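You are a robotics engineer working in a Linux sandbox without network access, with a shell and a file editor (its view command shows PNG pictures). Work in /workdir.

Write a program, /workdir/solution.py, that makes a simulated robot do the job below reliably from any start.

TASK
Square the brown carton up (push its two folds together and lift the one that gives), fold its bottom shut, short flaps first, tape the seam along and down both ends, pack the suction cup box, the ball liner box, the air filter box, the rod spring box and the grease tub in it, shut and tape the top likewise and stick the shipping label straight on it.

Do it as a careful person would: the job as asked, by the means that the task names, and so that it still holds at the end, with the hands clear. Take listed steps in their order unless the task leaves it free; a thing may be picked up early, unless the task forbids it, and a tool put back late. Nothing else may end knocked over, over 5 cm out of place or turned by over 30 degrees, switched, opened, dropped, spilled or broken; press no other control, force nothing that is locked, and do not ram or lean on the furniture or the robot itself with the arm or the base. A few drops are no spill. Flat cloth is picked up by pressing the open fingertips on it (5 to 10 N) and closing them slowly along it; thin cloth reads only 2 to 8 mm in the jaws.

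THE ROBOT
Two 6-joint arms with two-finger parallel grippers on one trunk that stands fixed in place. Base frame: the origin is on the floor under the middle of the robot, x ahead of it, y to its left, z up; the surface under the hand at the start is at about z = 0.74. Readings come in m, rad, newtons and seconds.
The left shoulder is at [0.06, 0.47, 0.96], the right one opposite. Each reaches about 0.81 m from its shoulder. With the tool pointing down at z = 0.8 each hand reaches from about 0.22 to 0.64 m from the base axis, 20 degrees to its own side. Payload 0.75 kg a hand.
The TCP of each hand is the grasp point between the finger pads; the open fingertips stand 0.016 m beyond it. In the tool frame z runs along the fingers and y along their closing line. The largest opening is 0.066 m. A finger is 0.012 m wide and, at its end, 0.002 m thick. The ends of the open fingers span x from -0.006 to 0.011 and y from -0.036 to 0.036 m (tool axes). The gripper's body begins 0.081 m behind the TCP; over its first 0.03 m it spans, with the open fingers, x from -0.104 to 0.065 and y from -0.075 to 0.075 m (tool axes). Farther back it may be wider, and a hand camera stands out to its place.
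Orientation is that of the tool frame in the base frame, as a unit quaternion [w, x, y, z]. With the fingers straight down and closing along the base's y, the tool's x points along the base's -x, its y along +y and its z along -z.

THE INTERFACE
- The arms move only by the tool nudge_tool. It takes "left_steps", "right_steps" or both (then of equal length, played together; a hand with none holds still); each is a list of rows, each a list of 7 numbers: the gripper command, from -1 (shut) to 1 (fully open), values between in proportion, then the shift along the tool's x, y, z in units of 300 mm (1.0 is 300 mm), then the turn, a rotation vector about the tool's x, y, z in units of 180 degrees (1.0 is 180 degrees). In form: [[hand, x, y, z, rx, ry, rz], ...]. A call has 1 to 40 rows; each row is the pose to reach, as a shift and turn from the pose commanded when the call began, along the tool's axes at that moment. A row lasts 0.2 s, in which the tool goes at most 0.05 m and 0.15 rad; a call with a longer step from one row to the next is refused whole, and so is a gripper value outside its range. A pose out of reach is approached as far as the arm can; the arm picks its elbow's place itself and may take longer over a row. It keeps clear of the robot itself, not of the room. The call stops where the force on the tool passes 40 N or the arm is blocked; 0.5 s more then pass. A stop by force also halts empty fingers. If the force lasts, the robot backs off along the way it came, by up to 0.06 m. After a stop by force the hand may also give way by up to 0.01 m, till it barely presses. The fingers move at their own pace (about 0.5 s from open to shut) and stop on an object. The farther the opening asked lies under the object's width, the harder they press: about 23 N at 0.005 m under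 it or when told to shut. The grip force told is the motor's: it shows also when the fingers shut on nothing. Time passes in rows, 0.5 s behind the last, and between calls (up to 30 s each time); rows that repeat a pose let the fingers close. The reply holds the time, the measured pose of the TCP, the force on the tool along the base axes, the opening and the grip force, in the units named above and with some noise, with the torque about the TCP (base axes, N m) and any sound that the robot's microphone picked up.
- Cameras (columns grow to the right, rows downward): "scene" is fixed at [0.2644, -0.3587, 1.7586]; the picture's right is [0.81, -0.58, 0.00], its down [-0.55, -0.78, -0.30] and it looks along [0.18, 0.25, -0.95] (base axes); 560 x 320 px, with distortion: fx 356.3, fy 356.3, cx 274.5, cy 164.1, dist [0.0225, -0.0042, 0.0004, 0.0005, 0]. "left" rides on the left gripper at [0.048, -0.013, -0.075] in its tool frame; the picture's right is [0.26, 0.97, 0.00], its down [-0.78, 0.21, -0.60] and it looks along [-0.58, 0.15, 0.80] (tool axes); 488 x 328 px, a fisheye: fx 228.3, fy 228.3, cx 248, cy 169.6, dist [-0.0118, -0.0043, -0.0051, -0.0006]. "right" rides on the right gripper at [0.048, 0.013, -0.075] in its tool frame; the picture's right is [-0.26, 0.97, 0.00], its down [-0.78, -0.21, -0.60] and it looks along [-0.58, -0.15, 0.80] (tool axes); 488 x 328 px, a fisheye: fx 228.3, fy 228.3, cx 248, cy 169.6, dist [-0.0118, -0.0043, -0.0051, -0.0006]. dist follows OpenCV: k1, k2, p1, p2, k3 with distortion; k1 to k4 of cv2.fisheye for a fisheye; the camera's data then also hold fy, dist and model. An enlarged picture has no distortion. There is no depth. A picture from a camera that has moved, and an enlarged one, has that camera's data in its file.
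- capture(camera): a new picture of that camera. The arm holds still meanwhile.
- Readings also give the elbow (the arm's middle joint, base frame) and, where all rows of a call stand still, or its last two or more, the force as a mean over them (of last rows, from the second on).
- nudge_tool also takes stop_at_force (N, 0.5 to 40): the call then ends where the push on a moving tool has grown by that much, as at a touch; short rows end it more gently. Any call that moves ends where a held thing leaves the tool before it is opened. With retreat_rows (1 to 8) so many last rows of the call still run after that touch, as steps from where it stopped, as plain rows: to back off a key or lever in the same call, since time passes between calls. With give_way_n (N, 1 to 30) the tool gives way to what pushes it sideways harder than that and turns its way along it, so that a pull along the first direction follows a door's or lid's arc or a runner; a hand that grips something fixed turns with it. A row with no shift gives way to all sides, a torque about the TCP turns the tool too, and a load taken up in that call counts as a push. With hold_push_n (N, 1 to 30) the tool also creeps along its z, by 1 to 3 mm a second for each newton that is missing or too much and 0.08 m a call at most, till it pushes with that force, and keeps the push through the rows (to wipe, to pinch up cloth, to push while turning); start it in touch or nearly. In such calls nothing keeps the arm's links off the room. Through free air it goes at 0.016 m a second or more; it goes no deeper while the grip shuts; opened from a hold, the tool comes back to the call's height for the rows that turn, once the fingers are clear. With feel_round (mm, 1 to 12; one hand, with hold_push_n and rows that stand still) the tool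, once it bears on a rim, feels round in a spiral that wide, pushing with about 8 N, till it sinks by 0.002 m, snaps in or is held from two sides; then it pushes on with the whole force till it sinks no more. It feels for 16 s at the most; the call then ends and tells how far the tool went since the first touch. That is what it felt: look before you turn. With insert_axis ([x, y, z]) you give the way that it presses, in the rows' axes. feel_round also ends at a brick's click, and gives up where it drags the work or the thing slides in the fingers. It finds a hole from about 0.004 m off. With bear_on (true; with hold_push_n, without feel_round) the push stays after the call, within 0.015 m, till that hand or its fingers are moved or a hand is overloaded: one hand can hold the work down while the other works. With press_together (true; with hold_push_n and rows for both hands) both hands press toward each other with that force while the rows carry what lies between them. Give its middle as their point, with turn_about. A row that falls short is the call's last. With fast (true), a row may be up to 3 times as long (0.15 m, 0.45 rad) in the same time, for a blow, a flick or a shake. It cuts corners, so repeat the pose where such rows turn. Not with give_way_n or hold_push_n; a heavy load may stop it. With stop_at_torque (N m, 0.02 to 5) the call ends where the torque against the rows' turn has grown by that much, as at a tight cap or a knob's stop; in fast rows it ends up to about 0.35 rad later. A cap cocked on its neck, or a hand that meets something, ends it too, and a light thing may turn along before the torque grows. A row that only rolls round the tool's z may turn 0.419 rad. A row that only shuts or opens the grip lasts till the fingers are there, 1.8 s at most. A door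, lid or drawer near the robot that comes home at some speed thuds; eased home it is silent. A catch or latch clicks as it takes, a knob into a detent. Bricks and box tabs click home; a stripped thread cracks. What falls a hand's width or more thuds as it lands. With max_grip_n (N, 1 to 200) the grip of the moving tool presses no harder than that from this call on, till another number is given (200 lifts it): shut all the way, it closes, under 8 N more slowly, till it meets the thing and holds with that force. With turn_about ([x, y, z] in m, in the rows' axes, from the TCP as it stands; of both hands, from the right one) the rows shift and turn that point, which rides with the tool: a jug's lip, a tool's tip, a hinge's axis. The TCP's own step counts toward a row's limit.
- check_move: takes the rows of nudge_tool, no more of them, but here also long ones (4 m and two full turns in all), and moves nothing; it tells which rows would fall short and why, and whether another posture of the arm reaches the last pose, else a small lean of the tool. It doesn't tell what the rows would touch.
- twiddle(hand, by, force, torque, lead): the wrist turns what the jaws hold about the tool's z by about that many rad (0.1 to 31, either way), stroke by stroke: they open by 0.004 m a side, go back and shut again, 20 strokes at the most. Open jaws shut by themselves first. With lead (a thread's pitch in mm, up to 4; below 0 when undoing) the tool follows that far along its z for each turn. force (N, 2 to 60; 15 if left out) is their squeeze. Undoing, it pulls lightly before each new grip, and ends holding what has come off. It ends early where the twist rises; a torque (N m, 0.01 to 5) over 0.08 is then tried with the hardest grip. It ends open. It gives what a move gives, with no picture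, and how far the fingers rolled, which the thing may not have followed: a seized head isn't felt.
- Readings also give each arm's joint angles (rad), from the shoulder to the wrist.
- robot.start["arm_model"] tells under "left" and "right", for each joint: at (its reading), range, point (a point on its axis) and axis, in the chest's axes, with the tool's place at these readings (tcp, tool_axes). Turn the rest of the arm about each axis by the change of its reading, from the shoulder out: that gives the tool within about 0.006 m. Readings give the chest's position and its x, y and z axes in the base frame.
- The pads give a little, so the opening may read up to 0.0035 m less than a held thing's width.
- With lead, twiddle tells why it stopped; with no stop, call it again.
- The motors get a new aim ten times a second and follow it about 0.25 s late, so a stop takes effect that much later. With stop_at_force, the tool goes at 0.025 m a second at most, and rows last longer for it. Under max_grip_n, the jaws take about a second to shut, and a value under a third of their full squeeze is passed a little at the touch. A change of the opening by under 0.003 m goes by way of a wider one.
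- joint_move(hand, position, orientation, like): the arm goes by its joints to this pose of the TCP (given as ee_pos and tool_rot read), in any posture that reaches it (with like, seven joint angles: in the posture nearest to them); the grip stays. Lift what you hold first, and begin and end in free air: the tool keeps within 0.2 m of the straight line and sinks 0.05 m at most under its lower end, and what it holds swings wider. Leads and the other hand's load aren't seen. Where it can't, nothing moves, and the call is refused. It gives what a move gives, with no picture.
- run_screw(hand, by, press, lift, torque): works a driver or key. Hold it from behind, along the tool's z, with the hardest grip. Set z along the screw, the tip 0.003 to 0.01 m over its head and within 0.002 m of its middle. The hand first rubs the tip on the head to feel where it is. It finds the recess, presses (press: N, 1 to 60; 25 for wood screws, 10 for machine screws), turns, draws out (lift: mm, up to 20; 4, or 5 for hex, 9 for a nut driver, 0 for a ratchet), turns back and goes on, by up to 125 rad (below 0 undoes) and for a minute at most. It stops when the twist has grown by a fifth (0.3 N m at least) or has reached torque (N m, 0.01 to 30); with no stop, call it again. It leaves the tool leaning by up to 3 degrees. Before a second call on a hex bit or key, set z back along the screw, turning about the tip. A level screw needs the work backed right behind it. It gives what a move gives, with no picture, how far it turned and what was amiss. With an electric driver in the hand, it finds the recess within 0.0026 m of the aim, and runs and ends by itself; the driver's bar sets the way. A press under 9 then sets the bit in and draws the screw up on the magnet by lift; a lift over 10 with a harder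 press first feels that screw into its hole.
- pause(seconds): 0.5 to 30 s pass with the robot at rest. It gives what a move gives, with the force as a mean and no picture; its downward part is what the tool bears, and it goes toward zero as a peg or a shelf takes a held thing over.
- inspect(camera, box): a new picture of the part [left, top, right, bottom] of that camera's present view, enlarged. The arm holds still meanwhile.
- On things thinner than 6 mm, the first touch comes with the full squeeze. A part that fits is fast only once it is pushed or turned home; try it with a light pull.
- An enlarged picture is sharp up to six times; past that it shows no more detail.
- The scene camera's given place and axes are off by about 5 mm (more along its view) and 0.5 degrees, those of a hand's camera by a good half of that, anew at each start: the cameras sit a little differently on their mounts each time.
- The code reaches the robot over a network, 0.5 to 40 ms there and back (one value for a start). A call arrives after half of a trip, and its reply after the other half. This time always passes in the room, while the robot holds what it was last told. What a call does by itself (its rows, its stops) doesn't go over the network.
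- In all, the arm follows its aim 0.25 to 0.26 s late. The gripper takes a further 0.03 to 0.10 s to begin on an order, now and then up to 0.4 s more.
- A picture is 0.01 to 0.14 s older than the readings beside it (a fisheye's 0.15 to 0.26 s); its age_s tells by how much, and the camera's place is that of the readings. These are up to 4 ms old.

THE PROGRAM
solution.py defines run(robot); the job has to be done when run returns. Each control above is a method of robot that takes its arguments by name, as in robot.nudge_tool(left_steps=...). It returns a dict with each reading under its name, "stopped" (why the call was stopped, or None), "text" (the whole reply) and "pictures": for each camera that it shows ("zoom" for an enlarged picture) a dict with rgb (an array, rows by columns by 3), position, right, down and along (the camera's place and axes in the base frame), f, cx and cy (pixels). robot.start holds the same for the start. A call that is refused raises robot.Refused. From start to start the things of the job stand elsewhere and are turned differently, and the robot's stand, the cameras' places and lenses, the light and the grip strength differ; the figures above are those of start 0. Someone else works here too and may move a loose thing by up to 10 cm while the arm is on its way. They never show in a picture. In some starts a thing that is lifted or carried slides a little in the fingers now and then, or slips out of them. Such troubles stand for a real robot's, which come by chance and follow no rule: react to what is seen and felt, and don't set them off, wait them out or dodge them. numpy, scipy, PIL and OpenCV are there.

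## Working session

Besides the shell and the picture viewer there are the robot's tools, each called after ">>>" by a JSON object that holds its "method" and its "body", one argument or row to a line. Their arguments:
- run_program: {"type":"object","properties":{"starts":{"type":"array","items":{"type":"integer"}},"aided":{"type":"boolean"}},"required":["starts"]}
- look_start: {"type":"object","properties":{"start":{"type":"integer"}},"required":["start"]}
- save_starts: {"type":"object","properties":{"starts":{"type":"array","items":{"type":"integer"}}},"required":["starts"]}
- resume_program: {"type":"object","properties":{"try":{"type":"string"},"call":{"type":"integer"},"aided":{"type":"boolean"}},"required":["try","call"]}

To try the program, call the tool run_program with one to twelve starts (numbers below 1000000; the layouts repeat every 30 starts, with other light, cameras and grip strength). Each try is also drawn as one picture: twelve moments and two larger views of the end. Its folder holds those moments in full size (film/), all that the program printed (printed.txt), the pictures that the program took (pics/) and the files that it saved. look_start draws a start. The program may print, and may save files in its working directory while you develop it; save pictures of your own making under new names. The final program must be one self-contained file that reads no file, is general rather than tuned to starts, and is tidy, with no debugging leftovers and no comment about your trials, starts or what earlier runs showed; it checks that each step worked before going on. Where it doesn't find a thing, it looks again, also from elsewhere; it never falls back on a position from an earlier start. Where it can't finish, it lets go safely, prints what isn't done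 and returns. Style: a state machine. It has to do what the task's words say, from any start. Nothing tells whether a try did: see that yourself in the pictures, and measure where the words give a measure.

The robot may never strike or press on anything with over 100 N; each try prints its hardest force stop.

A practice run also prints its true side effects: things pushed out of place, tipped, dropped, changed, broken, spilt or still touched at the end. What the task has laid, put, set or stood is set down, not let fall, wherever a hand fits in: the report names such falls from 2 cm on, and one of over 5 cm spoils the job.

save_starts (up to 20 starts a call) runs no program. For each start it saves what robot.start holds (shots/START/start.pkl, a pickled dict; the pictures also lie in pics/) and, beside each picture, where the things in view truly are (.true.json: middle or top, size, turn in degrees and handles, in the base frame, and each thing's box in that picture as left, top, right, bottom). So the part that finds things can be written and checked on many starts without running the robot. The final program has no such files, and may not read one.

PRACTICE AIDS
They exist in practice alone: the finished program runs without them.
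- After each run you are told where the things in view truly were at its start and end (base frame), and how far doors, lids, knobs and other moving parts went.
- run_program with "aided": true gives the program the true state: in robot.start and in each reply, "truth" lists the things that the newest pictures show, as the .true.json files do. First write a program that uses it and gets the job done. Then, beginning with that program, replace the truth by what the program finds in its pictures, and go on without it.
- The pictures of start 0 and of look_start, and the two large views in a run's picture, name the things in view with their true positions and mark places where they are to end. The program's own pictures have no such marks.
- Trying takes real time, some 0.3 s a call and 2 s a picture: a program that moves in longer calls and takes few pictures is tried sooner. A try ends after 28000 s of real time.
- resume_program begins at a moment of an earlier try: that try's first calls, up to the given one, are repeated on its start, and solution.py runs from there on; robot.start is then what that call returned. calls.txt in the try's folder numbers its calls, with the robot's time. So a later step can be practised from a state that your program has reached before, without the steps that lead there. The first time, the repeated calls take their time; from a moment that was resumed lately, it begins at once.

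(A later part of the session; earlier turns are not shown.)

```bash
cd /workdir; ls dev tmp runs
```

```text
dev:
base.py
dbg.py
e1.py
e2.py
e3.py
e4.py
e5.py
e6.py
e7.py
e8.py
e9.py
mk.sh
motion.py
rec.py
run.sh
s1.py
s2.py
s3.py

runs:
002_start1
004_start0
005_start10
006_start10
007_start0
008_start0
009_start0
010_start1
010_start9
011_start9
012_start9
013_start9
014_start9
015_start9
016_start9
017_start9
018_start9
019_start9
020_start9
021_start9
022_start9
023_start9
024_start9
025_start9
026_start9
027_start9
028_start9
029_start9
030_start9
031_start9
032_start9
033_start9
034_start9
035_start9
036_start9

tmp:
a.png
al_010_start1.pkl
al_010_start9.pkl
b.png
ba1.py
camerr.py
cloud.py
dense.py
dry.py
dry_start9
feat_010_start1.pkl
feat_010_start9.pkl
fit.py
fm.png
k1.py
k2.py
mont.py
o1.txt
o12.png
o9.png
plan.py
sag.py
t.py
util.py
z.sh
```

```bash
cd /workdir; cat dev/base.py dev/motion.py dev/dbg.py
```

```text
import math, json, time
import numpy as np, cv2
from scipy.spatial.transform import Rotation as Rot

np.set_printoptions(precision=4, suppress=True, linewidth=160)
UP = np.array([0., 0., 1.])
def V(*a): return np.array(a, float)
def unit(v): v = np.asarray(v, float); return v / np.linalg.norm(v)
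def rot(axis, deg): return Rot.from_rotvec(unit(axis) * math.radians(deg)).as_matrix()
def rotz(deg): return rot(UP, deg)
def rvec(R): return Rot.from_matrix(R).as_rotvec()
def rmat(v): return Rot.from_rotvec(v).as_matrix()
def q2m(q): return Rot.from_quat([q[1], q[2], q[3], q[0]]).as_matrix()
def m2q(R):
    q = Rot.from_matrix(R).as_quat(); return [float(q[3]), float(q[0]), float(q[1]), float(q[2])]
def frame(z, y):
    z = unit(z); y = np.asarray(y, float); y = unit(y - z * (y @ z))
    return np.column_stack([np.cross(y, z), y, z])
DOWN = frame([0, 0, -1], [0, 1, 0])

def Ry(a): c, s = math.cos(a), math.sin(a); return np.array([[c, 0, s], [0, 1, 0], [-s, 0, c]])
def Rz(a): c, s = math.cos(a), math.sin(a); return np.array([[c, -s, 0], [s, c, 0], [0, 0, 1]])

class Kin:
    """Waist, shoulder, elbow and a spherical wrist."""
    IDX = [0, 1, 3, 4, 5, 6]
    def __init__(s, model, chest):
        at = np.array(model['at'])[s.IDX]; pt = np.array(model['point'])[s.IDX]
        s.rng = np.array(model['range'])[s.IDX]
        m = model['axis'][0][2]
        s.sign = V(m, 1, 1, m, 1, m)
        s.shoulder = pt[1] + chest
        s.upper = (Rz(m * at[0]) @ Ry(at[1])).T @ (pt[2] - pt[1]) * V(1, 0, 1)
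        s.fore = np.linalg.norm(pt[4] - pt[2]); s.hand = np.linalg.norm(model['tcp'] - pt[4])
    def chain(s, q):
        q = q * s.sign
        R1 = Rz(q[0]); elbow = s.shoulder + R1 @ Ry(q[1]) @ s.upper
        R3 = R1 @ Ry(q[1] + q[2]); wrist = elbow + s.fore * R3[:, 2]
        R5 = R3 @ Rz(q[3]) @ Ry(q[4]); R = R5 @ Rz(q[5])
        pts = np.array([s.shoulder, s.shoulder, elbow, (elbow + 2 * wrist) / 3, wrist, wrist + 0.105 * R[:, 2]])
        axs = np.array([UP, R1[:, 1], R1[:, 1], R3[:, 2], R5[:, 1], R[:, 2]]) * s.sign[:, None]
        return wrist + s.hand * R[:, 2], R, pts, axs
    def fk(s, q): return s.chain(q)[:2]
    def jac(s, q):
        p, R, pts, axs = s.chain(q)
        return np.vstack([np.cross(axs, p - pts).T, axs.T])
    def solutions(s, p, R):
        w = p - s.hand * R[:, 2] - s.shoulder
        d = np.linalg.norm(w); up = np.linalg.norm(s.upper); bend = math.atan2(s.upper[0], s.upper[2])
        c = (d * d - up * up - s.fore ** 2) / (2 * up * s.fore)
        if abs(c) > 0.975: return []
        e = math.acos(c); q1 = math.atan2(w[1], w[0])
        q2 = math.acos(w[2] / d) - math.atan2(s.fore * math.sin(e), up + s.fore * c) - bend
        M = (Rz(q1) @ Ry(q2 + e + bend)).T @ R
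        q5 = math.acos(min(1, max(-1, M[2, 2])))
        out = []
        for f in (1, -1):
            q = V(q1, q2, e + bend, math.atan2(f * M[1, 2], f * M[0, 2]), f * q5, math.atan2(f * M[2, 1], -f * M[2, 0])) * s.sign
            if (q > s.rng[:, 0] + 0.06).all() and (q < s.rng[:, 1] - 0.06).all(): out.append(q)
        return out
    def ik(s, p, R, near):
        return min(s.solutions(p, R), key=lambda q: np.abs(q - near).sum(), default=None)

def project(c, P):
    d = np.asarray(P, float) - c['position']
    x, y, z = d @ c['right'], d @ c['down'], d @ c['along']
    k = c.get('dist'); 
    if c.get('model') == 'fisheye':
        r = np.hypot(x, y) + 1e-12; t = np.arctan2(r, z); t2 = t * t
        g = t * (1 + t2 * (k[0] + t2 * (k[1] + t2 * (k[2] + t2 * k[3])))) / r
        x, y = x * g, y * g
    else:
        x, y = x / z, y / z
        if k is not None:
            r2 = x * x + y * y; g = 1 + r2 * (k[0] + r2 * (k[1] + r2 * k[4]))
            x, y = x * g + 2 * k[2] * x * y + k[3] * (r2 + 2 * x * x), y * g + k[2] * (r2 + 2 * y * y) + 2 * k[3] * x * y
    return np.stack([c['cx'] + c['f'] * x, c['cy'] + c.get('fy', c['f']) * y], -1)

def rays(c, uv):
    uv = np.asarray(uv, float)
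    x, y = (uv[..., 0] - c['cx']) / c['f'], (uv[..., 1] - c['cy']) / c.get('fy', c['f'])
    k = c.get('dist'); z = np.ones_like(x)
    if c.get('model') == 'fisheye':
        r = np.hypot(x, y) + 1e-12; t = r.copy()
        for _ in range(8):
            t2 = t * t; t = r / (1 + t2 * (k[0] + t2 * (k[1] + t2 * (k[2] + t2 * k[3]))))
        x, y, z = x / r * np.sin(t), y / r * np.sin(t), np.cos(t)
    elif k is not None:
        x0, y0 = x, y
        for _ in range(6):
            r2 = x * x + y * y; g = 1 + r2 * (k[0] + r2 * (k[1] + r2 * k[4]))
            x, y = (x0 - 2 * k[2] * x * y - k[3] * (r2 + 2 * x * x)) / g, (y0 - k[2] * (r2 + 2 * y * y) - 2 * k[3] * x * y) / g
    d = x[..., None] * c['right'] + y[..., None] * c['down'] + z[..., None] * c['along']
    return d / np.linalg.norm(d, axis=-1, keepdims=True)

def on_plane(c, uv, z):
    d = rays(c, uv)
    return c['position'] + d * ((z - c['position'][2]) / d[..., 2])[..., None]

HULL = np.array([(x, s * y, z) for s in (1, -1) for x, y, z in (
    (4, 36, 16), (-20, 57, -45), (29, 57, -45), (19, 75, -72), (-19, 75, -72), (19, 75, -100), (-19, 75, -100), (62, 28, -70), (62, 28, -92),
    (-60, 25, -90), (-115, 25, -95), (-115, 25, -140), (35, 35, -140), (-35, 35, -230), (35, 35, -230))]) / 1000
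def hull(p, R): return p + HULL @ R.T

HANDS = ('left', 'right')
CAM_AT = {'left': V(0.048, -0.013, -0.075), 'right': V(0.048, 0.013, -0.075)}
TABLE = 0.74
OPEN = 0.066
SAG = V(0, 0.003, 0.003, 0.015, 0.015, 0.03)            # rad per N m of gravity torque
STICK = V(0.003, 0.010, 0.006, 0.0015, 0.0015, 0.004)   # rad lost to friction

class Trouble(Exception):
    pass

def gravity(kin, q):
    p, R, pts, axs = kin.chain(q)
    masses = [(0.8, pts[1] + 0.7 * (pts[2] - pts[1]), 1), (0.33, pts[2] + 0.55 * (pts[3] - pts[2]), 2),
              (0.4, (pts[3] + pts[4]) / 2, 3), (0.1, (pts[4] + pts[5]) / 2, 4), (0.55, p - R @ V(0.008, 0, 0.115), 5)]
    tau = np.zeros(6)
    for m, c, link in masses:
        d = c - pts[:link + 1]
        tau[:link + 1] += 9.81 * m * (d[:, 0] * axs[:link + 1, 1] - d[:, 1] * axs[:link + 1, 0])
    return tau

class Arm:
    def __init__(s, name, start):
        s.name = name
        s.kin = Kin(start['arm_model'][name], V(*start['chest position']))
        s.off = np.zeros(6)
        s.read(start)
        s.stick = np.zeros(6)
        s.trim = np.zeros(6)
        s.cmd = s.kin.fk(s.q - SAG * gravity(s.kin, s.q))
        s.qd = s.q + s.off
        s.grip = s.width
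    def read(s, r):
        n = s.name
        s.rp, s.rR = V(*r[n + '_ee_pos']), q2m(r[n + '_tool_rot'])
        s.q = V(*r[n + '_joint angles'])[Kin.IDX]
        s.width, s.squeeze = r[n + '_grip_width'], r[n + '_grasp_force']
        s.force = V(*r.get(n + '_mean force', r[n + '_force']))
        s.torque = V(*r[n + '_torque'])
    @property
    def pose(s):
        p0, R0 = s.kin.fk(s.q); p1, R1 = s.kin.fk(s.q + s.off)
        return s.rp + p1 - p0, R1 @ R0.T @ s.rR
    @property
    def goal(s): return s.kin.fk(s.qd)
    def command(s, q):
        qr = q - s.off
        return s.kin.fk(qr - SAG * gravity(s.kin, qr) + s.stick + s.trim)

class Bot:
    def __init__(s, robot):
        s.robot = robot
        s.arm = {h: Arm(h, robot.start) for h in HANDS}
        s.last = robot.start
    def take(s, r):
        s.last = r
        for a in s.arm.values(): a.read(r)
        return r
    def resync(s, h):
        a = s.arm[h]
        a.cmd = (a.rp.copy(), a.rR.copy()); a.qd = a.q + a.off; a.stick[:] = 0; a.trim[:] = 0
    def jump(s, h, p, R, branch=1):
        """Go by the joints, in free air, into the posture whose wrist is bent the given way."""
        a = s.arm[h]
        found = sorted(a.kin.solutions(p, R), key=lambda q: -branch * q[4])
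        if not found: raise Trouble(f'{h} hand cannot reach {p}')
        q0, q1 = a.qd, found[0]
        n = math.ceil(np.abs(q1 - q0).max() / 1.6)
        for k in range(1, n + 1):
            q = q0 + (q1 - q0) * k / n
            if k < n and abs(q[4]) < 0.25: q[4] = math.copysign(0.25, q1[4])
            a.stick = STICK * np.sign(q - a.qd); a.trim[:] = 0
            cp, cR = a.command(q)
            r = s.take(s.robot.joint_move(hand=h, position=cp.tolist(), orientation=m2q(cR), like=np.insert(q - a.off, 2, 0).tolist()))
            a.cmd, a.qd = (cp, cR), q
            if r['stopped']: s.resync(h); raise Trouble(r['stopped'])
    def move(s, left=None, right=None, speed=0.15, turn=0.6, hold=0, **options):
        """ways: lists of (position, axes[, opening]); the two hands pass their n-th points together."""
        ways = {h: w for h, w in (('left', left), ('right', right)) if w is not None}
        ways = {h: [w] if isinstance(w, tuple) else list(w) for h, w in ways.items()}
        n = max(map(len, ways.values()))
        for h, w in ways.items():
            a = s.arm[h]; full = [(*a.goal, a.grip)]
            for k in w + [w[-1]] * (n - len(w)):
                full.append((np.asarray(k[0], float), k[1], k[2] if len(k) > 2 else full[-1][2]))
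            ways[h] = full
        times = np.r_[0, np.cumsum([max(max(np.linalg.norm(w[i + 1][0] - w[i][0]) / speed,
                                 np.linalg.norm(rvec(w[i + 1][1] @ w[i][1].T)) / turn, 1e-3) for w in ways.values()) for i in range(n)])]
        count = max(1, math.ceil(times[-1] / 0.2))
        plan = {}
        for h, w in ways.items():
            a = s.arm[h]; q = a.qd; plan[h] = []; kept = a.stick.copy()
            for t in np.r_[np.arange(1, count + 1) / count, np.ones(hold)] * times[-1]:
                i = min(n - 1, int(np.searchsorted(times, t - 1e-9)) - 1); i = max(i, 0)
                f = (t - times[i]) / (times[i + 1] - times[i])
                p = w[i][0] + f * (w[i + 1][0] - w[i][0])
                R = rmat(f * rvec(w[i + 1][1] @ w[i][1].T)) @ w[i][1]
                q2 = a.kin.ik(p, R, q)
                if q2 is None or np.abs(q2 - q).max() > 0.9:
                    a.stick = kept; raise Trouble(f'{h} hand cannot reach {p}, {q2}')
                a.stick = np.clip(a.stick + 2 * (q2 - q), -STICK, STICK); q = q2
                plan[h].append((*a.command(q), w[i + 1][2], q))
        for k in range(0, count + hold, 40):
            rows = {}
            for h in ways:
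                p0, R0 = s.arm[h].cmd
                rows[h + '_steps'] = [[float(np.clip(2 * g / OPEN - 1, -1, 1)), *(R0.T @ (p - p0) / 0.3).tolist(), *(rvec(R0.T @ R) / math.pi).tolist()]
                                      for p, R, g, q in plan[h][k:k + 40]]
            r = s.take(s.robot.nudge_tool(**rows, **options))
            for h in ways:
                a = s.arm[h]; p, R, a.grip, a.qd = plan[h][k:k + 40][-1]; a.cmd = (p, R)
            if r['stopped']:
                for h in ways: s.resync(h)
                return r['stopped']
    def grip(s, h, opening, rows=3, **options):
        return s.move(**{h: (*s.arm[h].goal, opening)}, hold=rows - 1, **options)
    def settle(s, *hands):
        for h in hands:
            a = s.arm[h]; a.trim += a.qd - a.q - a.off
        return s.move(**{h: s.arm[h].goal for h in hands}, hold=1)
OFFS={9:{'left':[-0.6,-0.3,0.3,2,1.3,-0.1],'right':[-0.5,0.4,-0.5,0.5,1.3,-1]},1:{'left':[-0.2,-0.3,-0.3,1.8,-0.9,1.],'right':[-0.7,0,-0.5,0.4,2.1,2.6]}}
import os
def startno(): return int(os.getcwd().split('start')[-1].split('_')[0])
def mkbot(robot):
    b=Bot(Rec(robot))
    for h in HANDS:
        a=b.arm[h]; a.off=np.radians(OFFS[startno()][h]); a.qd=a.q+a.off
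    return b
def say(b,tag,*hs):
    for h in hs or HANDS:
        a=b.arm[h]; p,R=a.pose; gp,gR=a.goal
        print(f'#{b.robot.n} {tag} {h[0]} p',np.round(p,3),'err',np.round((p-gp)*1000,1),np.round(np.degrees(rvec(R@gR.T)),1),'F',np.round(a.force,0),'w',a.width,b.last['stopped'] or '')
def shot(b,P,half=60,cam='scene'):
    c=b.robot.start['pictures']['scene'] if 'scene' in b.robot.start.get('pictures',{}) else None
    if c is None:
        if not hasattr(b,'sc'): b.sc=b.robot.capture(camera='scene')['pictures']['scene']
        c=b.sc
    u,v=project(c,P); H,W=c['rgb'].shape[:2]
    r=b.robot.inspect(camera='scene',box=[int(max(0,u-half*1.75)),int(max(0,v-half)),int(min(W,u+half*1.75)),int(min(H,v+half))])
    return r
def tell(r,pat='carton'):
    print('   ', '; '.join(t['name'].replace('brown carton','c')+(f" {t['now']:.0f}" if 'now' in t else f" {t.get('centre')} y{t.get('yaw')} t{t.get('tilt')}") for t in sorted(r.get('truth',[]),key=lambda t:t['name']) if pat in t['name'] and 'inside' not in t['name']))
def truth(r,name):
    return [t for t in r['truth'] if t['name']==name][0]
def tilted(lean_dir,deg,xdir):
    """tool pointing down, its body leaning toward lean_dir; tool x toward xdir"""
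    z=-(UP*math.cos(math.radians(deg))+unit(lean_dir)*math.sin(math.radians(deg)))
    return frame(z,np.cross(z,xdir))
TIP=V(0.004,0,0.016)
def at(p,R,g=None,tip=TIP): return (p-R@tip,R) if g is None else (p-R@tip,R,g)
class _P(pickle.Pickler):
    def reducer_override(s,o):
        if isinstance(o,type) and o.__module__=='<run_path>': return (eval,(f"__import__('builtins')._G['{o.__name__}']",))
        return NotImplemented
import builtins; builtins._G=globals()
def ck(b,**extra):
    """checkpoint for resume"""
    rb=b.robot; b.robot=None; last=b.last; b.last=None
    with open(f'ck_{rb.n}.pkl','wb') as f: _P(f).dump((b,extra,rb.n))
    b.robot=rb; b.last=last
    print('CHECKPOINT',rb.n)
def resume(robot,run,n):
    import glob
    b,extra,n=pickle.load(open(glob.glob(f'/workdir/runs/{run}*/ck_{n}.pkl')[0],'rb'))
    b.robot=Rec(robot); b.robot.n=n; b.last={'stopped':None}
    return b,extra
def look(b,P=(0.42,-0.2,0.82),half=85,pat='carton'):
    r=shot(b,V(*P),half); tell(r,pat); return r
```

```bash
cd /workdir; cat dev/s1.py dev/s2.py dev/s3.py dev/e9.py; cat dev/e7.py dev/e8.py
```

```text
L,W,H,FL=0.23,0.16,0.10,0.08
def cosd(x): return math.cos(math.radians(x))
def sind(x): return math.sin(math.radians(x))
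def forked(lean_dir,deg,flip=1):
    """tool down, leaning toward lean_dir, fingers closing in the plane of the lean"""
    z=-(UP*cosd(deg)+unit(lean_dir)*sind(deg))
    return frame(z,flip*np.asarray(lean_dir))
def tipdist(b):
    (pl,Rl),(pr,Rr)=b.arm['left'].pose,b.arm['right'].pose
    return np.linalg.norm(pl+Rl@TIP-pr-Rr@TIP)
def open_up(b,O,a):
    RL=tilted(-a,24,-a); RR=tilted(a,10,a)
    b.move(left=[at(O-a*0.012+UP*0.12,RL,0.066),at(O-a*0.012+UP*0.015,RL)],right=[at(O+a*0.405+UP*0.12,RR,0.066),at(O+a*0.405+UP*0.015,RR)])
    b.move(left=at(O-a*0.012+UP*0.005,RL),right=at(O+a*0.405+UP*0.002,RR),speed=0.02); say(b,'down')
    b.move(left=at(O+a*0.012+UP*0.005,RL),speed=0.02)
    b.move(right=[at(O+a*(0.39-d)+UP*z,RR) for d,z in ((0.0,0.002),(0.015,0.018),(0.05,0.022))],speed=0.02,hold=2); say(b,f'push'); print(tipdist(b))
    look(b,pat='wall')
    b.move(right=at(O+a*(0.39-0.05)+UP*0.07,RR),speed=0.03,hold=1); say(b,'lift'); print(tipdist(b)); look(b,pat='wall')
    C=V(-0.005,0,0)
    def corner(th,s,ov,press=0):
        return at(O+a*(s-ov+L+W*cosd(th))+UP*(0.004+W*sind(th)-press),tilted(a,np.interp(th,[30,60,100],[10,0,-32]),a),tip=C)
    for ths in ((40,50,60,70),(80,90,100,105)):
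        Lw=[]; Rw=[]
        for th in ths:
            s=0.012+0.10*(cosd(25)-cosd(th)); h=np.interp(th,[20,60],[0.008,0.025])
            RL=tilted(-a,np.interp(th,[25,70,105],[24,33,58]),-a)
            Lw.append(at(O+a*(s+(h-0.007)*cosd(th)/sind(th))+UP*h,RL))
            Rw.append(corner(th,s,np.interp(th,[40,60,100],[0.03,0.018,0.012]),np.interp(th,[80,105],[0,0.006])))
        b.move(left=Lw,right=Rw,speed=0.04,hold=1); say(b,f'th{th}'); look(b,pat='wall')
    pl,Rl=Lw[-1]
    b.move(left=[(pl-a*0.03+UP*0.015,Rl),(pl-a*0.07+UP*0.04,Rl),(pl-a*0.14+UP*0.08,Rl)],right=[corner(th,s,0.008,0.007) for th in (112,118,122)],speed=0.06); say(b,'away'); look(b,pat='wall')
    for th in (130,138):
        b.move(right=corner(th,s,0.004,0.007),speed=0.03,hold=1); say(b,f'over{th}','right'); look(b,pat='wall')
    b.move(right=[corner(th,s,0,-0.002) for th in (130,120,110,100,90,80)],speed=0.04)
    p,R=b.arm['right'].goal; b.move(right=(p+UP*0.05+a*0.02,R)); r=look(b,pat='carton')
def T(r,n):
    t=[t for t in r['truth'] if t['name']=='brown carton '+n]
    return t[0] if t else None
def squeeze_pose(c,n,e,half,kappa=30,g=None):
    """n: from the hand to the carton; e: side to which the hand's body leans"""
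    z=n*cosd(kappa)-e*sind(kappa)
    R=frame(z,np.cross(z,-e))
    return at(c-n*half,R,g,V(0,0,0.016))
def roll(b,c0,c1,a0,a1,half,sign=1,top=0.91):
    """quarter turn about the horizontal axis a (left to right); sign 1 raises the near side"""
    def both(c,a,psi,gap):
        e=rot(-a,psi*sign)@UP
        return squeeze_pose(c,a,e,half+gap,g=OPEN),squeeze_pose(c,-a,rot(-a,psi*sign*0.3)@UP,half+gap,g=0)
    def go(keys,**k):
        ps=[both(*x) for x in keys]
        return b.move(left=[p[0] for p in ps],right=[p[1] for p in ps],**k)
    l,r=both(c0+UP*0.10,a0,-45,0.03)
    b.jump('left',*l[:2]); b.jump('right',*r[:2])
    go([(c0,a0,-45,0.025)]); say(b,'beside')
    go([(c0,a0,-45,-0.010)],speed=0.03,hold=1); say(b,'squeezed'); look(b,pat='wall')
    keys=[]
    for f in np.linspace(0.15,1,7):
        c=c0+(c1-c0)*f; psi=-45+90*max(0,(f-0.15)/0.85)
        c[2]=np.interp(f,[0,0.15,0.45,0.8,1],[c0[2],c0[2]+0.04,top,top,c1[2]+0.015])
        keys.append((c,unit(a0+(a1-a0)*f),psi,-0.010))
    go(keys,speed=0.08,turn=0.5,hold=1); say(b,'rolled'); look(b)
    go([(c1,a1,45,-0.010)],speed=0.03,hold=1); say(b,'down')
    go([(c1,a1,45,0.025)],speed=0.04); go([(c1+UP*0.08,a1,20,0.05)])
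    return look(b)
def short_flaps(b,c,a,zr,top=135):
    """c: middle; a: left to right; zr: height of the creases"""
    n=np.cross(UP,a)
    def pose(side,ang,r=0.05,out=0.0):
        o=a*side                      # outward
        hinge=c*V(1,1,0)+UP*zr+o*0.1135
        along=UP*cosd(ang)-o*sind(ang); normal=o*cosd(ang)+UP*sind(ang)
        lean=np.interp(ang,[0,90,135],[35,20,12])
        R=forked(o,lean,side*(-1)); R=rot(R[:,1],-8*1)@R if False else R
        return at(hinge+along*r+normal*(0.005+out),R,0.0)
    for h,s in (('left',-1),('right',1)):
        p,R,g=pose(s,0,0.06,0.03); b.jump(h,p+UP*0.03,R)
    b.move(left=pose(-1,0,0.06,0.02),right=pose(1,0,0.06,0.02)); say(b,'outside')
    for angs in ((0,15,30,45),(60,75,90),(105,120),(top,)):
        b.move(left=[pose(-1,t,np.interp(t,[0,90],[0.06,0.045])) for t in angs],right=[pose(1,t,np.interp(t,[0,90],[0.06,0.045])) for t in angs],speed=0.04,hold=1); say(b,f'{angs[-1]}'); look(b)
    b.move(left=[pose(-1,t,0.045) for t in (110,85,60)],right=[pose(1,t,0.045) for t in (110,85,60)],speed=0.04)
    (pl,Rl),(pr,Rr)=b.arm['left'].goal,b.arm['right'].goal
    b.move(left=(pl+UP*0.06-a*0.1,Rl),right=(pr+UP*0.06+a*0.1,Rr)); return look(b)
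GRIP_IN_GUN=V(-0.195,0.033,-0.0095)
DROOP=45
def gun_axes(travel,gamma):
    """gun upright, handle leaning by gamma toward the way it travels"""
    u=-travel*sind(gamma)-UP*cosd(gamma); v=-travel*cosd(gamma)+UP*sind(gamma)
    return np.column_stack([u,v,np.cross(u,v)])
def gun_pose(P,G):
    """tool pose that puts the roller's middle at P with the gun's axes G"""
    return P+G@GRIP_IN_GUN, G@frame(V(sind(DROOP),0,-cosd(DROOP)),V(0,-1,0))
def carton_now(b):
    r=look(b,P=(0.40,-0.10,0.9),half=70)
    t=T(r,'inside'); return V(*t['top'][:2],0),t['yaw']
def yaw_carton(b,c0,t0,c1,t1,ztop=1.004):
    """pinch the right-hand long flap and drag"""
    def pose(c,t,z,g):
        m=np.cross(t,UP)
        return (c-m*0.081+UP*z,tilted(-m,0,t),g)
    b.move(left=(V(0.3,0.25,1.05),DOWN))
    p,R,g=pose(c0,t0,ztop+0.05,0.05); b.jump('right',p,R)
    b.move(right=[pose(c0,t0,ztop+0.04,0.05),pose(c0,t0,ztop-0.02,0.05)],speed=0.08); b.grip('right',0,4); say(b,'pinch','right')
    ang=math.degrees(math.atan2(np.cross(t0,t1)[2],t0@t1))
    b.move(right=[pose(c0+(c1-c0)*f,rotz(ang*f)@t0,ztop-0.018,0) for f in np.linspace(0,1,7)],speed=0.08,hold=1); say(b,'turned','right')
    b.grip('right',0.04,3); b.move(right=pose(c1,t1,ztop+0.05,0.04))

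HL,HW,CARD=0.1165,0.0812,0.004
def flap_point(c,out,half,zc,ang,r,gap=0.0):
    """point on the outer face of the flap whose wall lies toward out"""
    along=UP*cosd(ang)-out*sind(ang); normal=out*cosd(ang)+UP*sind(ang)
    return c+out*half+UP*zc+along*r+normal*(CARD/2+0.002+gap)
def finger(R,side,g=OPEN):
    """tool-frame tip of the finger that lies toward side"""
    return V(0.004,np.sign(R[:,1]@side)*(g/2+0.001),0.016)
def straddle(c,t,zc,along=0.07,press=0.0,lean=35):
    m=np.cross(t,UP); d=t*cosd(40)+m*sind(40)
    return at(c+t*along+UP*(zc+CARD/2-press),tilted(d,lean,d),OPEN)
def long_flaps(b,c,t,zc=0.922):
    m=np.cross(t,UP)
    def lk(): look(b,P=(0.40,-0.10,0.9),half=70,pat='carton')
    Rw=rot(t,-20)@forked(-t,28,1); 
    if Rw[:,0]@m>0: Rw=Rw@rotz(180)
    def wedge(h): return at(c+t*0.055+m*0.008+UP*(zc-0.002+h),Rw,OPEN,finger(Rw,t))
    hinge=c+m*HW+UP*zc
    Rl=tilted(t,45,t)
    def left(ang,g,back=0.0,press=0.0):
        Q=rot(t,-ang)
        return at(hinge+Q@(t*0.08+UP*0.032-Rl[:,2]*back)-UP*press,Q@Rl,g)
    p,R,g=wedge(0.13); b.jump('right',p,R)
    p,R,g=left(0,0.04,0.09); b.jump('left',p,R)
    b.move(right=wedge(0.04),left=left(0,0.04,0.07),speed=0.08)
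    b.move(right=wedge(-0.010),left=left(0,0.04),speed=0.04,hold=1); say(b,'wedge')
    b.grip('left',0,4); say(b,'pinch','left')
    b.move(left=[left(x,0,0,0.005) for x in (0,10,20,30,40,50,58)],speed=0.04,turn=0.4,hold=1); say(b,f'left'); print(b.arm['left'].torque); lk()
    p,R,g=wedge(-0.01); way=unit(UP*0.88-t*0.47)
    b.move(right=[(p+way*0.12,R)],speed=0.07); say(b,'out')
    Rp=tilted(-m,10,-m)
    def press(ang,gap=0.0): return at(flap_point(c-t*0.045,m,HW,zc,ang,0.06,gap),Rp,0.0)
    p,R,g=press(55); b.move(right=[(p+UP*0.07,R,0.0),(p+UP*0.015,R)]); b.move(right=press(58,-0.003),speed=0.03,hold=1); say(b,'onto'); lk()
    b.move(left=left(58,0.02),hold=1); b.move(left=[(lambda k:(k[0]+t*0.06,k[1],0.02))(left(58,0.02,0.02))],speed=0.05); say(b,'let go'); lk()
    b.move(right=[press(x,-0.004) for x in (70,80,90)],speed=0.03,hold=3); say(b,'flat'); lk()
    b.move(right=press(90,-0.010),speed=0.03,hold=3); say(b,'flatter'); lk()
    Rh=tilted(t*cosd(40)+m*sind(40),40,t*cosd(40)+m*sind(40))
    def hold(h): return at(c+t*0.065+m*0.027+UP*(zc+0.002+h),Rh,0.0)
    b.move(left=[(lambda k:(k[0]+t*0.04,k[1],0.0))(hold(0.06)),hold(0.015)],speed=0.1); b.move(left=hold(-0.018),speed=0.03,hold=2); say(b,'hold')
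    def right(ang,lean,gap=0.0):
        R=forked(-m,lean,-1)
        if R[:,0]@t<0: R=R@rotz(180)
        return at(flap_point(c-t*0.03,-m,HW,zc,ang,np.interp(ang,[0,70],[0.072,0.052]),gap),R,OPEN,finger(R,-m))
    p,R,g=press(90); p2,R2,g=right(0,30,0.02)
    b.move(right=[(p+UP*0.10,R),(p2+UP*0.04,R2,OPEN),(p2,R2)],speed=0.1); say(b,'beside'); lk()
    b.move(right=[right(x,30) for x in (0,15,30,45)],speed=0.04,hold=1); say(b,'right45'); lk()
    b.move(right=[right(60,25),right(75,15,-0.003),right(90,0,-0.012)],speed=0.04,hold=2); say(b,'right90'); lk()
    p,R,g=hold(0.03); b.move(left=[(p,R),straddle(c,t,zc,press=-0.025)],speed=0.08,hold=2)
    b.move(left=straddle(c,t,zc,press=0.022),speed=0.03,hold=1); say(b,'straddle'); lk()
    p,R,g=right(90,0); b.move(right=[(p+UP*0.03,R),(p+UP*0.08-m*0.12,R)]); say(b,'held'); b.robot.capture(camera='left')
    return carton_now(b)
def run(robot):
    b,x=resume(robot,'034',55)
    c,t=x['c'],rotz(-31)@V(-1,0,0)
    c,yaw=long_flaps(b,c,t); print(c,yaw)
    ck(b,c=c,t=t,yaw=yaw)
def run(robot):
    b,x=resume(robot,'030',32)
    c,a=x['c'],x['a']; zr=0.92
    def pose(side,ang,r=0.05,out=0.0,inner=False):
        o=a*side
        hinge=c*V(1,1,0)+UP*zr+o*0.1135
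        along=UP*cosd(ang)-o*sind(ang); normal=o*cosd(ang)+UP*sind(ang)
        lean=np.interp(ang,[0,90,135],[35,25,20]) if not inner else np.interp(ang,[-135,-60,0],[25,15,10])
        R=forked(o,lean,side*(-1))
        return at(hinge+along*r+normal*(0.005+out)*(-1 if inner else 1),R,0.0)
    for h,s in (('left',-1),('right',1)):
        p,R,g=pose(s,0,0.06,0.03); b.jump(h,p+UP*0.03,R)
    b.move(left=pose(-1,0,0.06,0.02),right=pose(1,0,0.06,0.02)); say(b,'outside')
    def rr(t): return np.interp(t,[0,90,140],[0.06,0.055,0.06])
    for angs in ((0,15,30,45,60,75,90),(105,120,135),(150,)):
        b.move(left=[pose(-1,t,rr(t)) for t in angs],right=[pose(1,t,rr(t)) for t in angs],speed=0.05,hold=1); say(b,f'{angs[-1]}'); look(b,pat='bottom')
    b.move(left=[pose(-1,t,0.045) for t in (110,85,60)],right=[pose(1,t,0.045) for t in (110,85,60)],speed=0.04)
    (pl,Rl),(pr,Rr)=b.arm['left'].goal,b.arm['right'].goal
    b.move(left=(pl+UP*0.06-a*0.1,Rl),right=(pr+UP*0.06+a*0.1,Rr)); r=look(b)
    ck(b,r=r['truth'])
def gun(b,half=70):
    p,R=b.arm['right'].pose
    r=shot(b,p,half); r2=b.robot.capture(camera='right'); r3=b.robot.capture(camera='left')
    t=[t for x in (r,r2,r3) for t in x['truth'] if 'gun' in t['name']]
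    print('   gun',[(t['centre'],t['yaw'],t['tilt'],t['foot_top_z']) for t in t[:1]],'in tool',np.round(R.T@(V(*t[0]['centre'])-p),3) if t else None,'q',np.round(b.arm['right'].q,2))
def run(robot):
    b=mkbot(robot)
    G=V(0.434,-0.486,0.769); u=rotz(10)@V(1,0,0); v=np.cross(UP,u)
    RC=G+u*0.034+v*0.0077
    b.move(left=(V(0.25,0.1,1.0),tilted(V(0,1,0),45,V(0,0,1))),right=(V(0.35,-0.42,0.95),DOWN))
    R=tilted(-u,10,u); p=RC-u*0.08-v*0.027; p[2]=0.769
    print(b.arm['right'].kin.solutions(p,R))
    b.jump('right',p+UP*0.1,R)
    b.move(right=[(p+UP*0.08,R,0.05),(p+UP*0.02,R)]); b.move(right=(p,R),speed=0.04); b.settle('right'); say(b,'at','right')
    b.grip('right',0.0,4); say(b,'grip','right'); print(b.arm['right'].squeeze); gun(b)
    F=RC+u*0.118-v*0.027; F[2]=0.743
    def arc(a): return (F+rot(v,a)@(p-F),tilted(-u,max(0,10-a/3),u))
    for angs in ((10,20,30),(40,50),(60,70)):
        b.move(right=[arc(a) for a in angs],speed=0.08,hold=1); say(b,f'arc{angs[-1]}','right'); gun(b)
    p2,R2=b.arm['right'].goal
    b.move(right=(p2+V(-0.08,0.03,0.1),R2),speed=0.08,hold=1); say(b,'up','right'); gun(b)
    ck(b)
```

>>> {"method": "resume_program", "body": {
  "try": "034_start9",
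  "call": 55,
  "aided": true
}}

```text
start 9: the program ran to its end; ended at 130 s after 33 calls; force stops 0; side effects: none; picture: runs/037_start9/film.png
truly, at the start (base frame, m): suction cup box middle [0.324, 0.103, 0.76], turned -176.0 degrees; brown carton inside top [0.365, -0.095, 0.823], turned -90.0 degrees; ball liner box middle [0.295, 0.19, 0.755], turned -90.0 degrees; air filter box middle [0.44, 0.096, 0.76], turned 127.0 degrees; rod spring box middle [0.471, 0.218, 0.754], turned 67.0 degrees; grease tub middle [0.386, 0.185, 0.759], turned -86.0 degrees; shipping label middle [0.59, 0.14, 0.815], turned -90.0 degrees; brown carton front bottom flap middle [0.319, -0.095, 0.742], turned to 0.0 degrees (shut 90.0, open 0.0); brown carton left bottom flap middle [0.323, -0.06, 0.748], turned to 0.0 degrees (shut 90.0, open 0.0); brown carton back bottom flap middle [0.319, -0.255, 0.751], turned to 0.0 degrees (shut 90.0, open 0.0); brown carton left wall middle [0.41, -0.06, 0.748], turned to 2.0 degrees (shut 90.0, open 0.0); brown carton back wall middle [0.41, -0.255, 0.751], turned to 178.0 degrees (shut 90.0, open 0.0); brown carton left top flap middle [0.497, -0.06, 0.748], turned to 0.0 degrees (shut 90.0, open 0.0); brown carton front top flap middle [0.501, -0.095, 0.742], turned to 0.0 degrees (shut 90.0, open 0.0); brown carton back top flap middle [0.501, -0.255, 0.751], turned to 0.0 degrees (shut 90.0, open 0.0); folded teal t-shirt middle [0.386, 0.41, 0.791], turned -90.0 degrees
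truly, at the end (base frame, m): brown carton middle [0.312, -0.293, 0.871], turned -25.0 degrees; suction cup box middle [0.324, 0.103, 0.76], turned -176.0 degrees; brown carton inside top [0.347, -0.219, 0.916], turned -25.0 degrees; ball liner box middle [0.295, 0.19, 0.755], turned -90.0 degrees; air filter box middle [0.44, 0.096, 0.76], turned 127.0 degrees; rod spring box middle [0.471, 0.218, 0.754], turned 67.0 degrees; grease tub middle [0.386, 0.185, 0.759], turned -86.0 degrees; shipping label middle [0.59, 0.14, 0.815], turned -90.0 degrees; brown carton back bottom flap middle [0.38, -0.158, 0.961], turned to 18.9 degrees (shut 90.0, open 0.0); brown carton back wall middle [0.386, -0.146, 0.871], turned to 91.5 degrees (shut 90.0, open 0.0); brown carton right bottom flap middle [0.418, -0.251, 0.921], turned to 85.9 degrees (shut 90.0, open 0.0); brown carton front bottom flap middle [0.312, -0.294, 0.963], turned to -1.2 degrees (shut 90.0, open 0.0); brown carton left bottom flap middle [0.279, -0.188, 0.927], turned to 77.9 degrees (shut 90.0, open 0.0); brown carton left wall middle [0.243, -0.17, 0.871], turned to 88.5 degrees (shut 90.0, open 0.0); brown carton back top flap middle [0.386, -0.146, 0.78], turned to -0.8 degrees (shut 90.0, open 0.0); brown carton left top flap middle [0.243, -0.17, 0.784], turned to -0.0 degrees (shut 90.0, open 0.0)
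truly, parts that move: brown carton front bottom flap turns from 90 (shut) to 0 (open) degrees: 0 at the start, -2 to 0 on the way, -1.2 at the end; brown carton left bottom flap turns from 90 (shut) to 0 (open) degrees: 0 at the start, 0 to 97.1 on the way, 77.9 at the end; brown carton back bottom flap turns from 90 (shut) to 0 (open) degrees: 0 at the start, -0.5 to 55.7 on the way, 18.9 at the end; brown carton left wall turns from 90 (shut) to 0 (open) degrees: 2 at the start, 2 to 88.9 on the way, 88.5 at the end; brown carton back wall turns from 90 (shut) to 0 (open) degrees: 178 at the start, 91.1 to 178 on the way, 91.5 at the end; brown carton left top flap turns from 90 (shut) to 0 (open) degrees: 0 at the start, 0 to 0 on the way, -0 at the end; brown carton front top flap turns from 90 (shut) to 0 (open) degrees: 0 at the start, 0 to 1 on the way, 1 at the end; brown carton back top flap turns from 90 (shut) to 0 (open) degrees: 0 at the start, -5.3 to 0.4 on the way, -0.8 at the end
 0.3] F [1. 2. 2.] w 0.0 
    c [0.319, -0.214, 0.871] y-41.0 t90; c back bottom flap 29; c back top flap -0; c back wall 91; c front bottom flap -1; c left bottom flap 83; c left wall 89; c right bottom flap 87; c right wall 89
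#76 hold l p [ 0.36  -0.034  0.923] err [1.8 1.1 1.9] [-0.2 -0.1  0.2] F [ 0. -1.  3.] w 0.0 
#76 hold r p [ 0.451 -0.102  0.936] err [-0.7  1.4  3.1] [ 0.5 -0.3  0.3] F [-0.  0.  1.] w 0.0 
#77 beside l p [ 0.36  -0.034  0.921] err [1.7 1.4 0.4] [-0.1 -0.1  0.3] F [-1. -0.  2.] w 0.0 
#77 beside r p [ 0.388 -0.189  1.026] err [ 0.4 -0.6  1.5] [-0.  -0.3 -0.3] F [0. 1. 2.] w 0.0658 
    c [0.318, -0.218, 0.871] y-40.0 t90; c back bottom flap 28; c back top flap -1; c back wall 91; c front bottom flap -1; c left bottom flap 82; c left top flap -0; c left wall 89; c right bottom flap 87
#79 right45 l p [ 0.359 -0.034  0.921] err [ 1.5  1.8 -0.3] [-0.1 -0.1  0.3] F [0. 0. 3.] w 0.0 
#79 right45 r p [ 0.421 -0.136  0.996] err [ 0.2 -1.8 -1.3] [-0.   0.  -0.3] F [-4. -5. -1.] w 0.0658 
    c [0.318, -0.218, 0.871] y-40.0 t90; c back bottom flap 28; c back top flap -1; c back wall 91; c front bottom flap -1; c left bottom flap 82; c left wall 89; c right bottom flap 86; c right wall 89
#81 right90 l p [ 0.359 -0.034  0.92 ] err [ 1.5  1.9 -0.8] [0.  0.  0.3] F [-1.  0.  2.] w 0.0 
#81 right90 r p [ 0.434 -0.114  0.931] err [ 0.1 -2.   1. ] [ 0.1 -0.4 -0.2] F [-5. -6. -1.] w 0.0658 
    c [0.318, -0.218, 0.871] y-40.0 t90; c back bottom flap 28; c back top flap -1; c back wall 91; c front bottom flap -1; c left bottom flap 82; c left wall 89; c right bottom flap 86; c right wall 89
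#84 straddle l p [ 0.348 -0.058  0.936] err [ 7.7 -0.7 19. ] [-1.8 -1.1  1. ] F [-1.  4. 13.] w 0.0655 
#84 straddle r p [ 0.435 -0.115  0.934] err [ 1.  -2.1  3.5] [-0.1 -0.3 -0.2] F [-4. -5.  4.] w 0.066 
    c [0.336, -0.259, 0.871] y-22.0 t90; c back bottom flap 20; c back top flap -5; c back wall 91; c front bottom flap -1; c left bottom flap 79; c left wall 89; c right bottom flap 86; c right top flap 0; c right wall 89
#86 held l p [ 0.341 -0.057  0.919] err [ 0.9 -0.1  1.5] [-0.2 -0.2  0.1] F [-1. -1.  2.] w 0.0656 
#86 held r p [ 0.373 -0.213  1.021] err [ 1.4  2.5 -0.6] [ 0.1 -0.3 -0.1] F [4. 4. 1.] w 0.0658 
    c [0.312, -0.293, 0.871] y-25.0 t90; c back bottom flap 19; c back top flap -1; c back wall 92; c front bottom flap -1; c left bottom flap 78; c left wall 88; c right bottom flap 86; c right wall 88
[ 0.347 -0.219  0.   ] -25.0
CHECKPOINT 88
```

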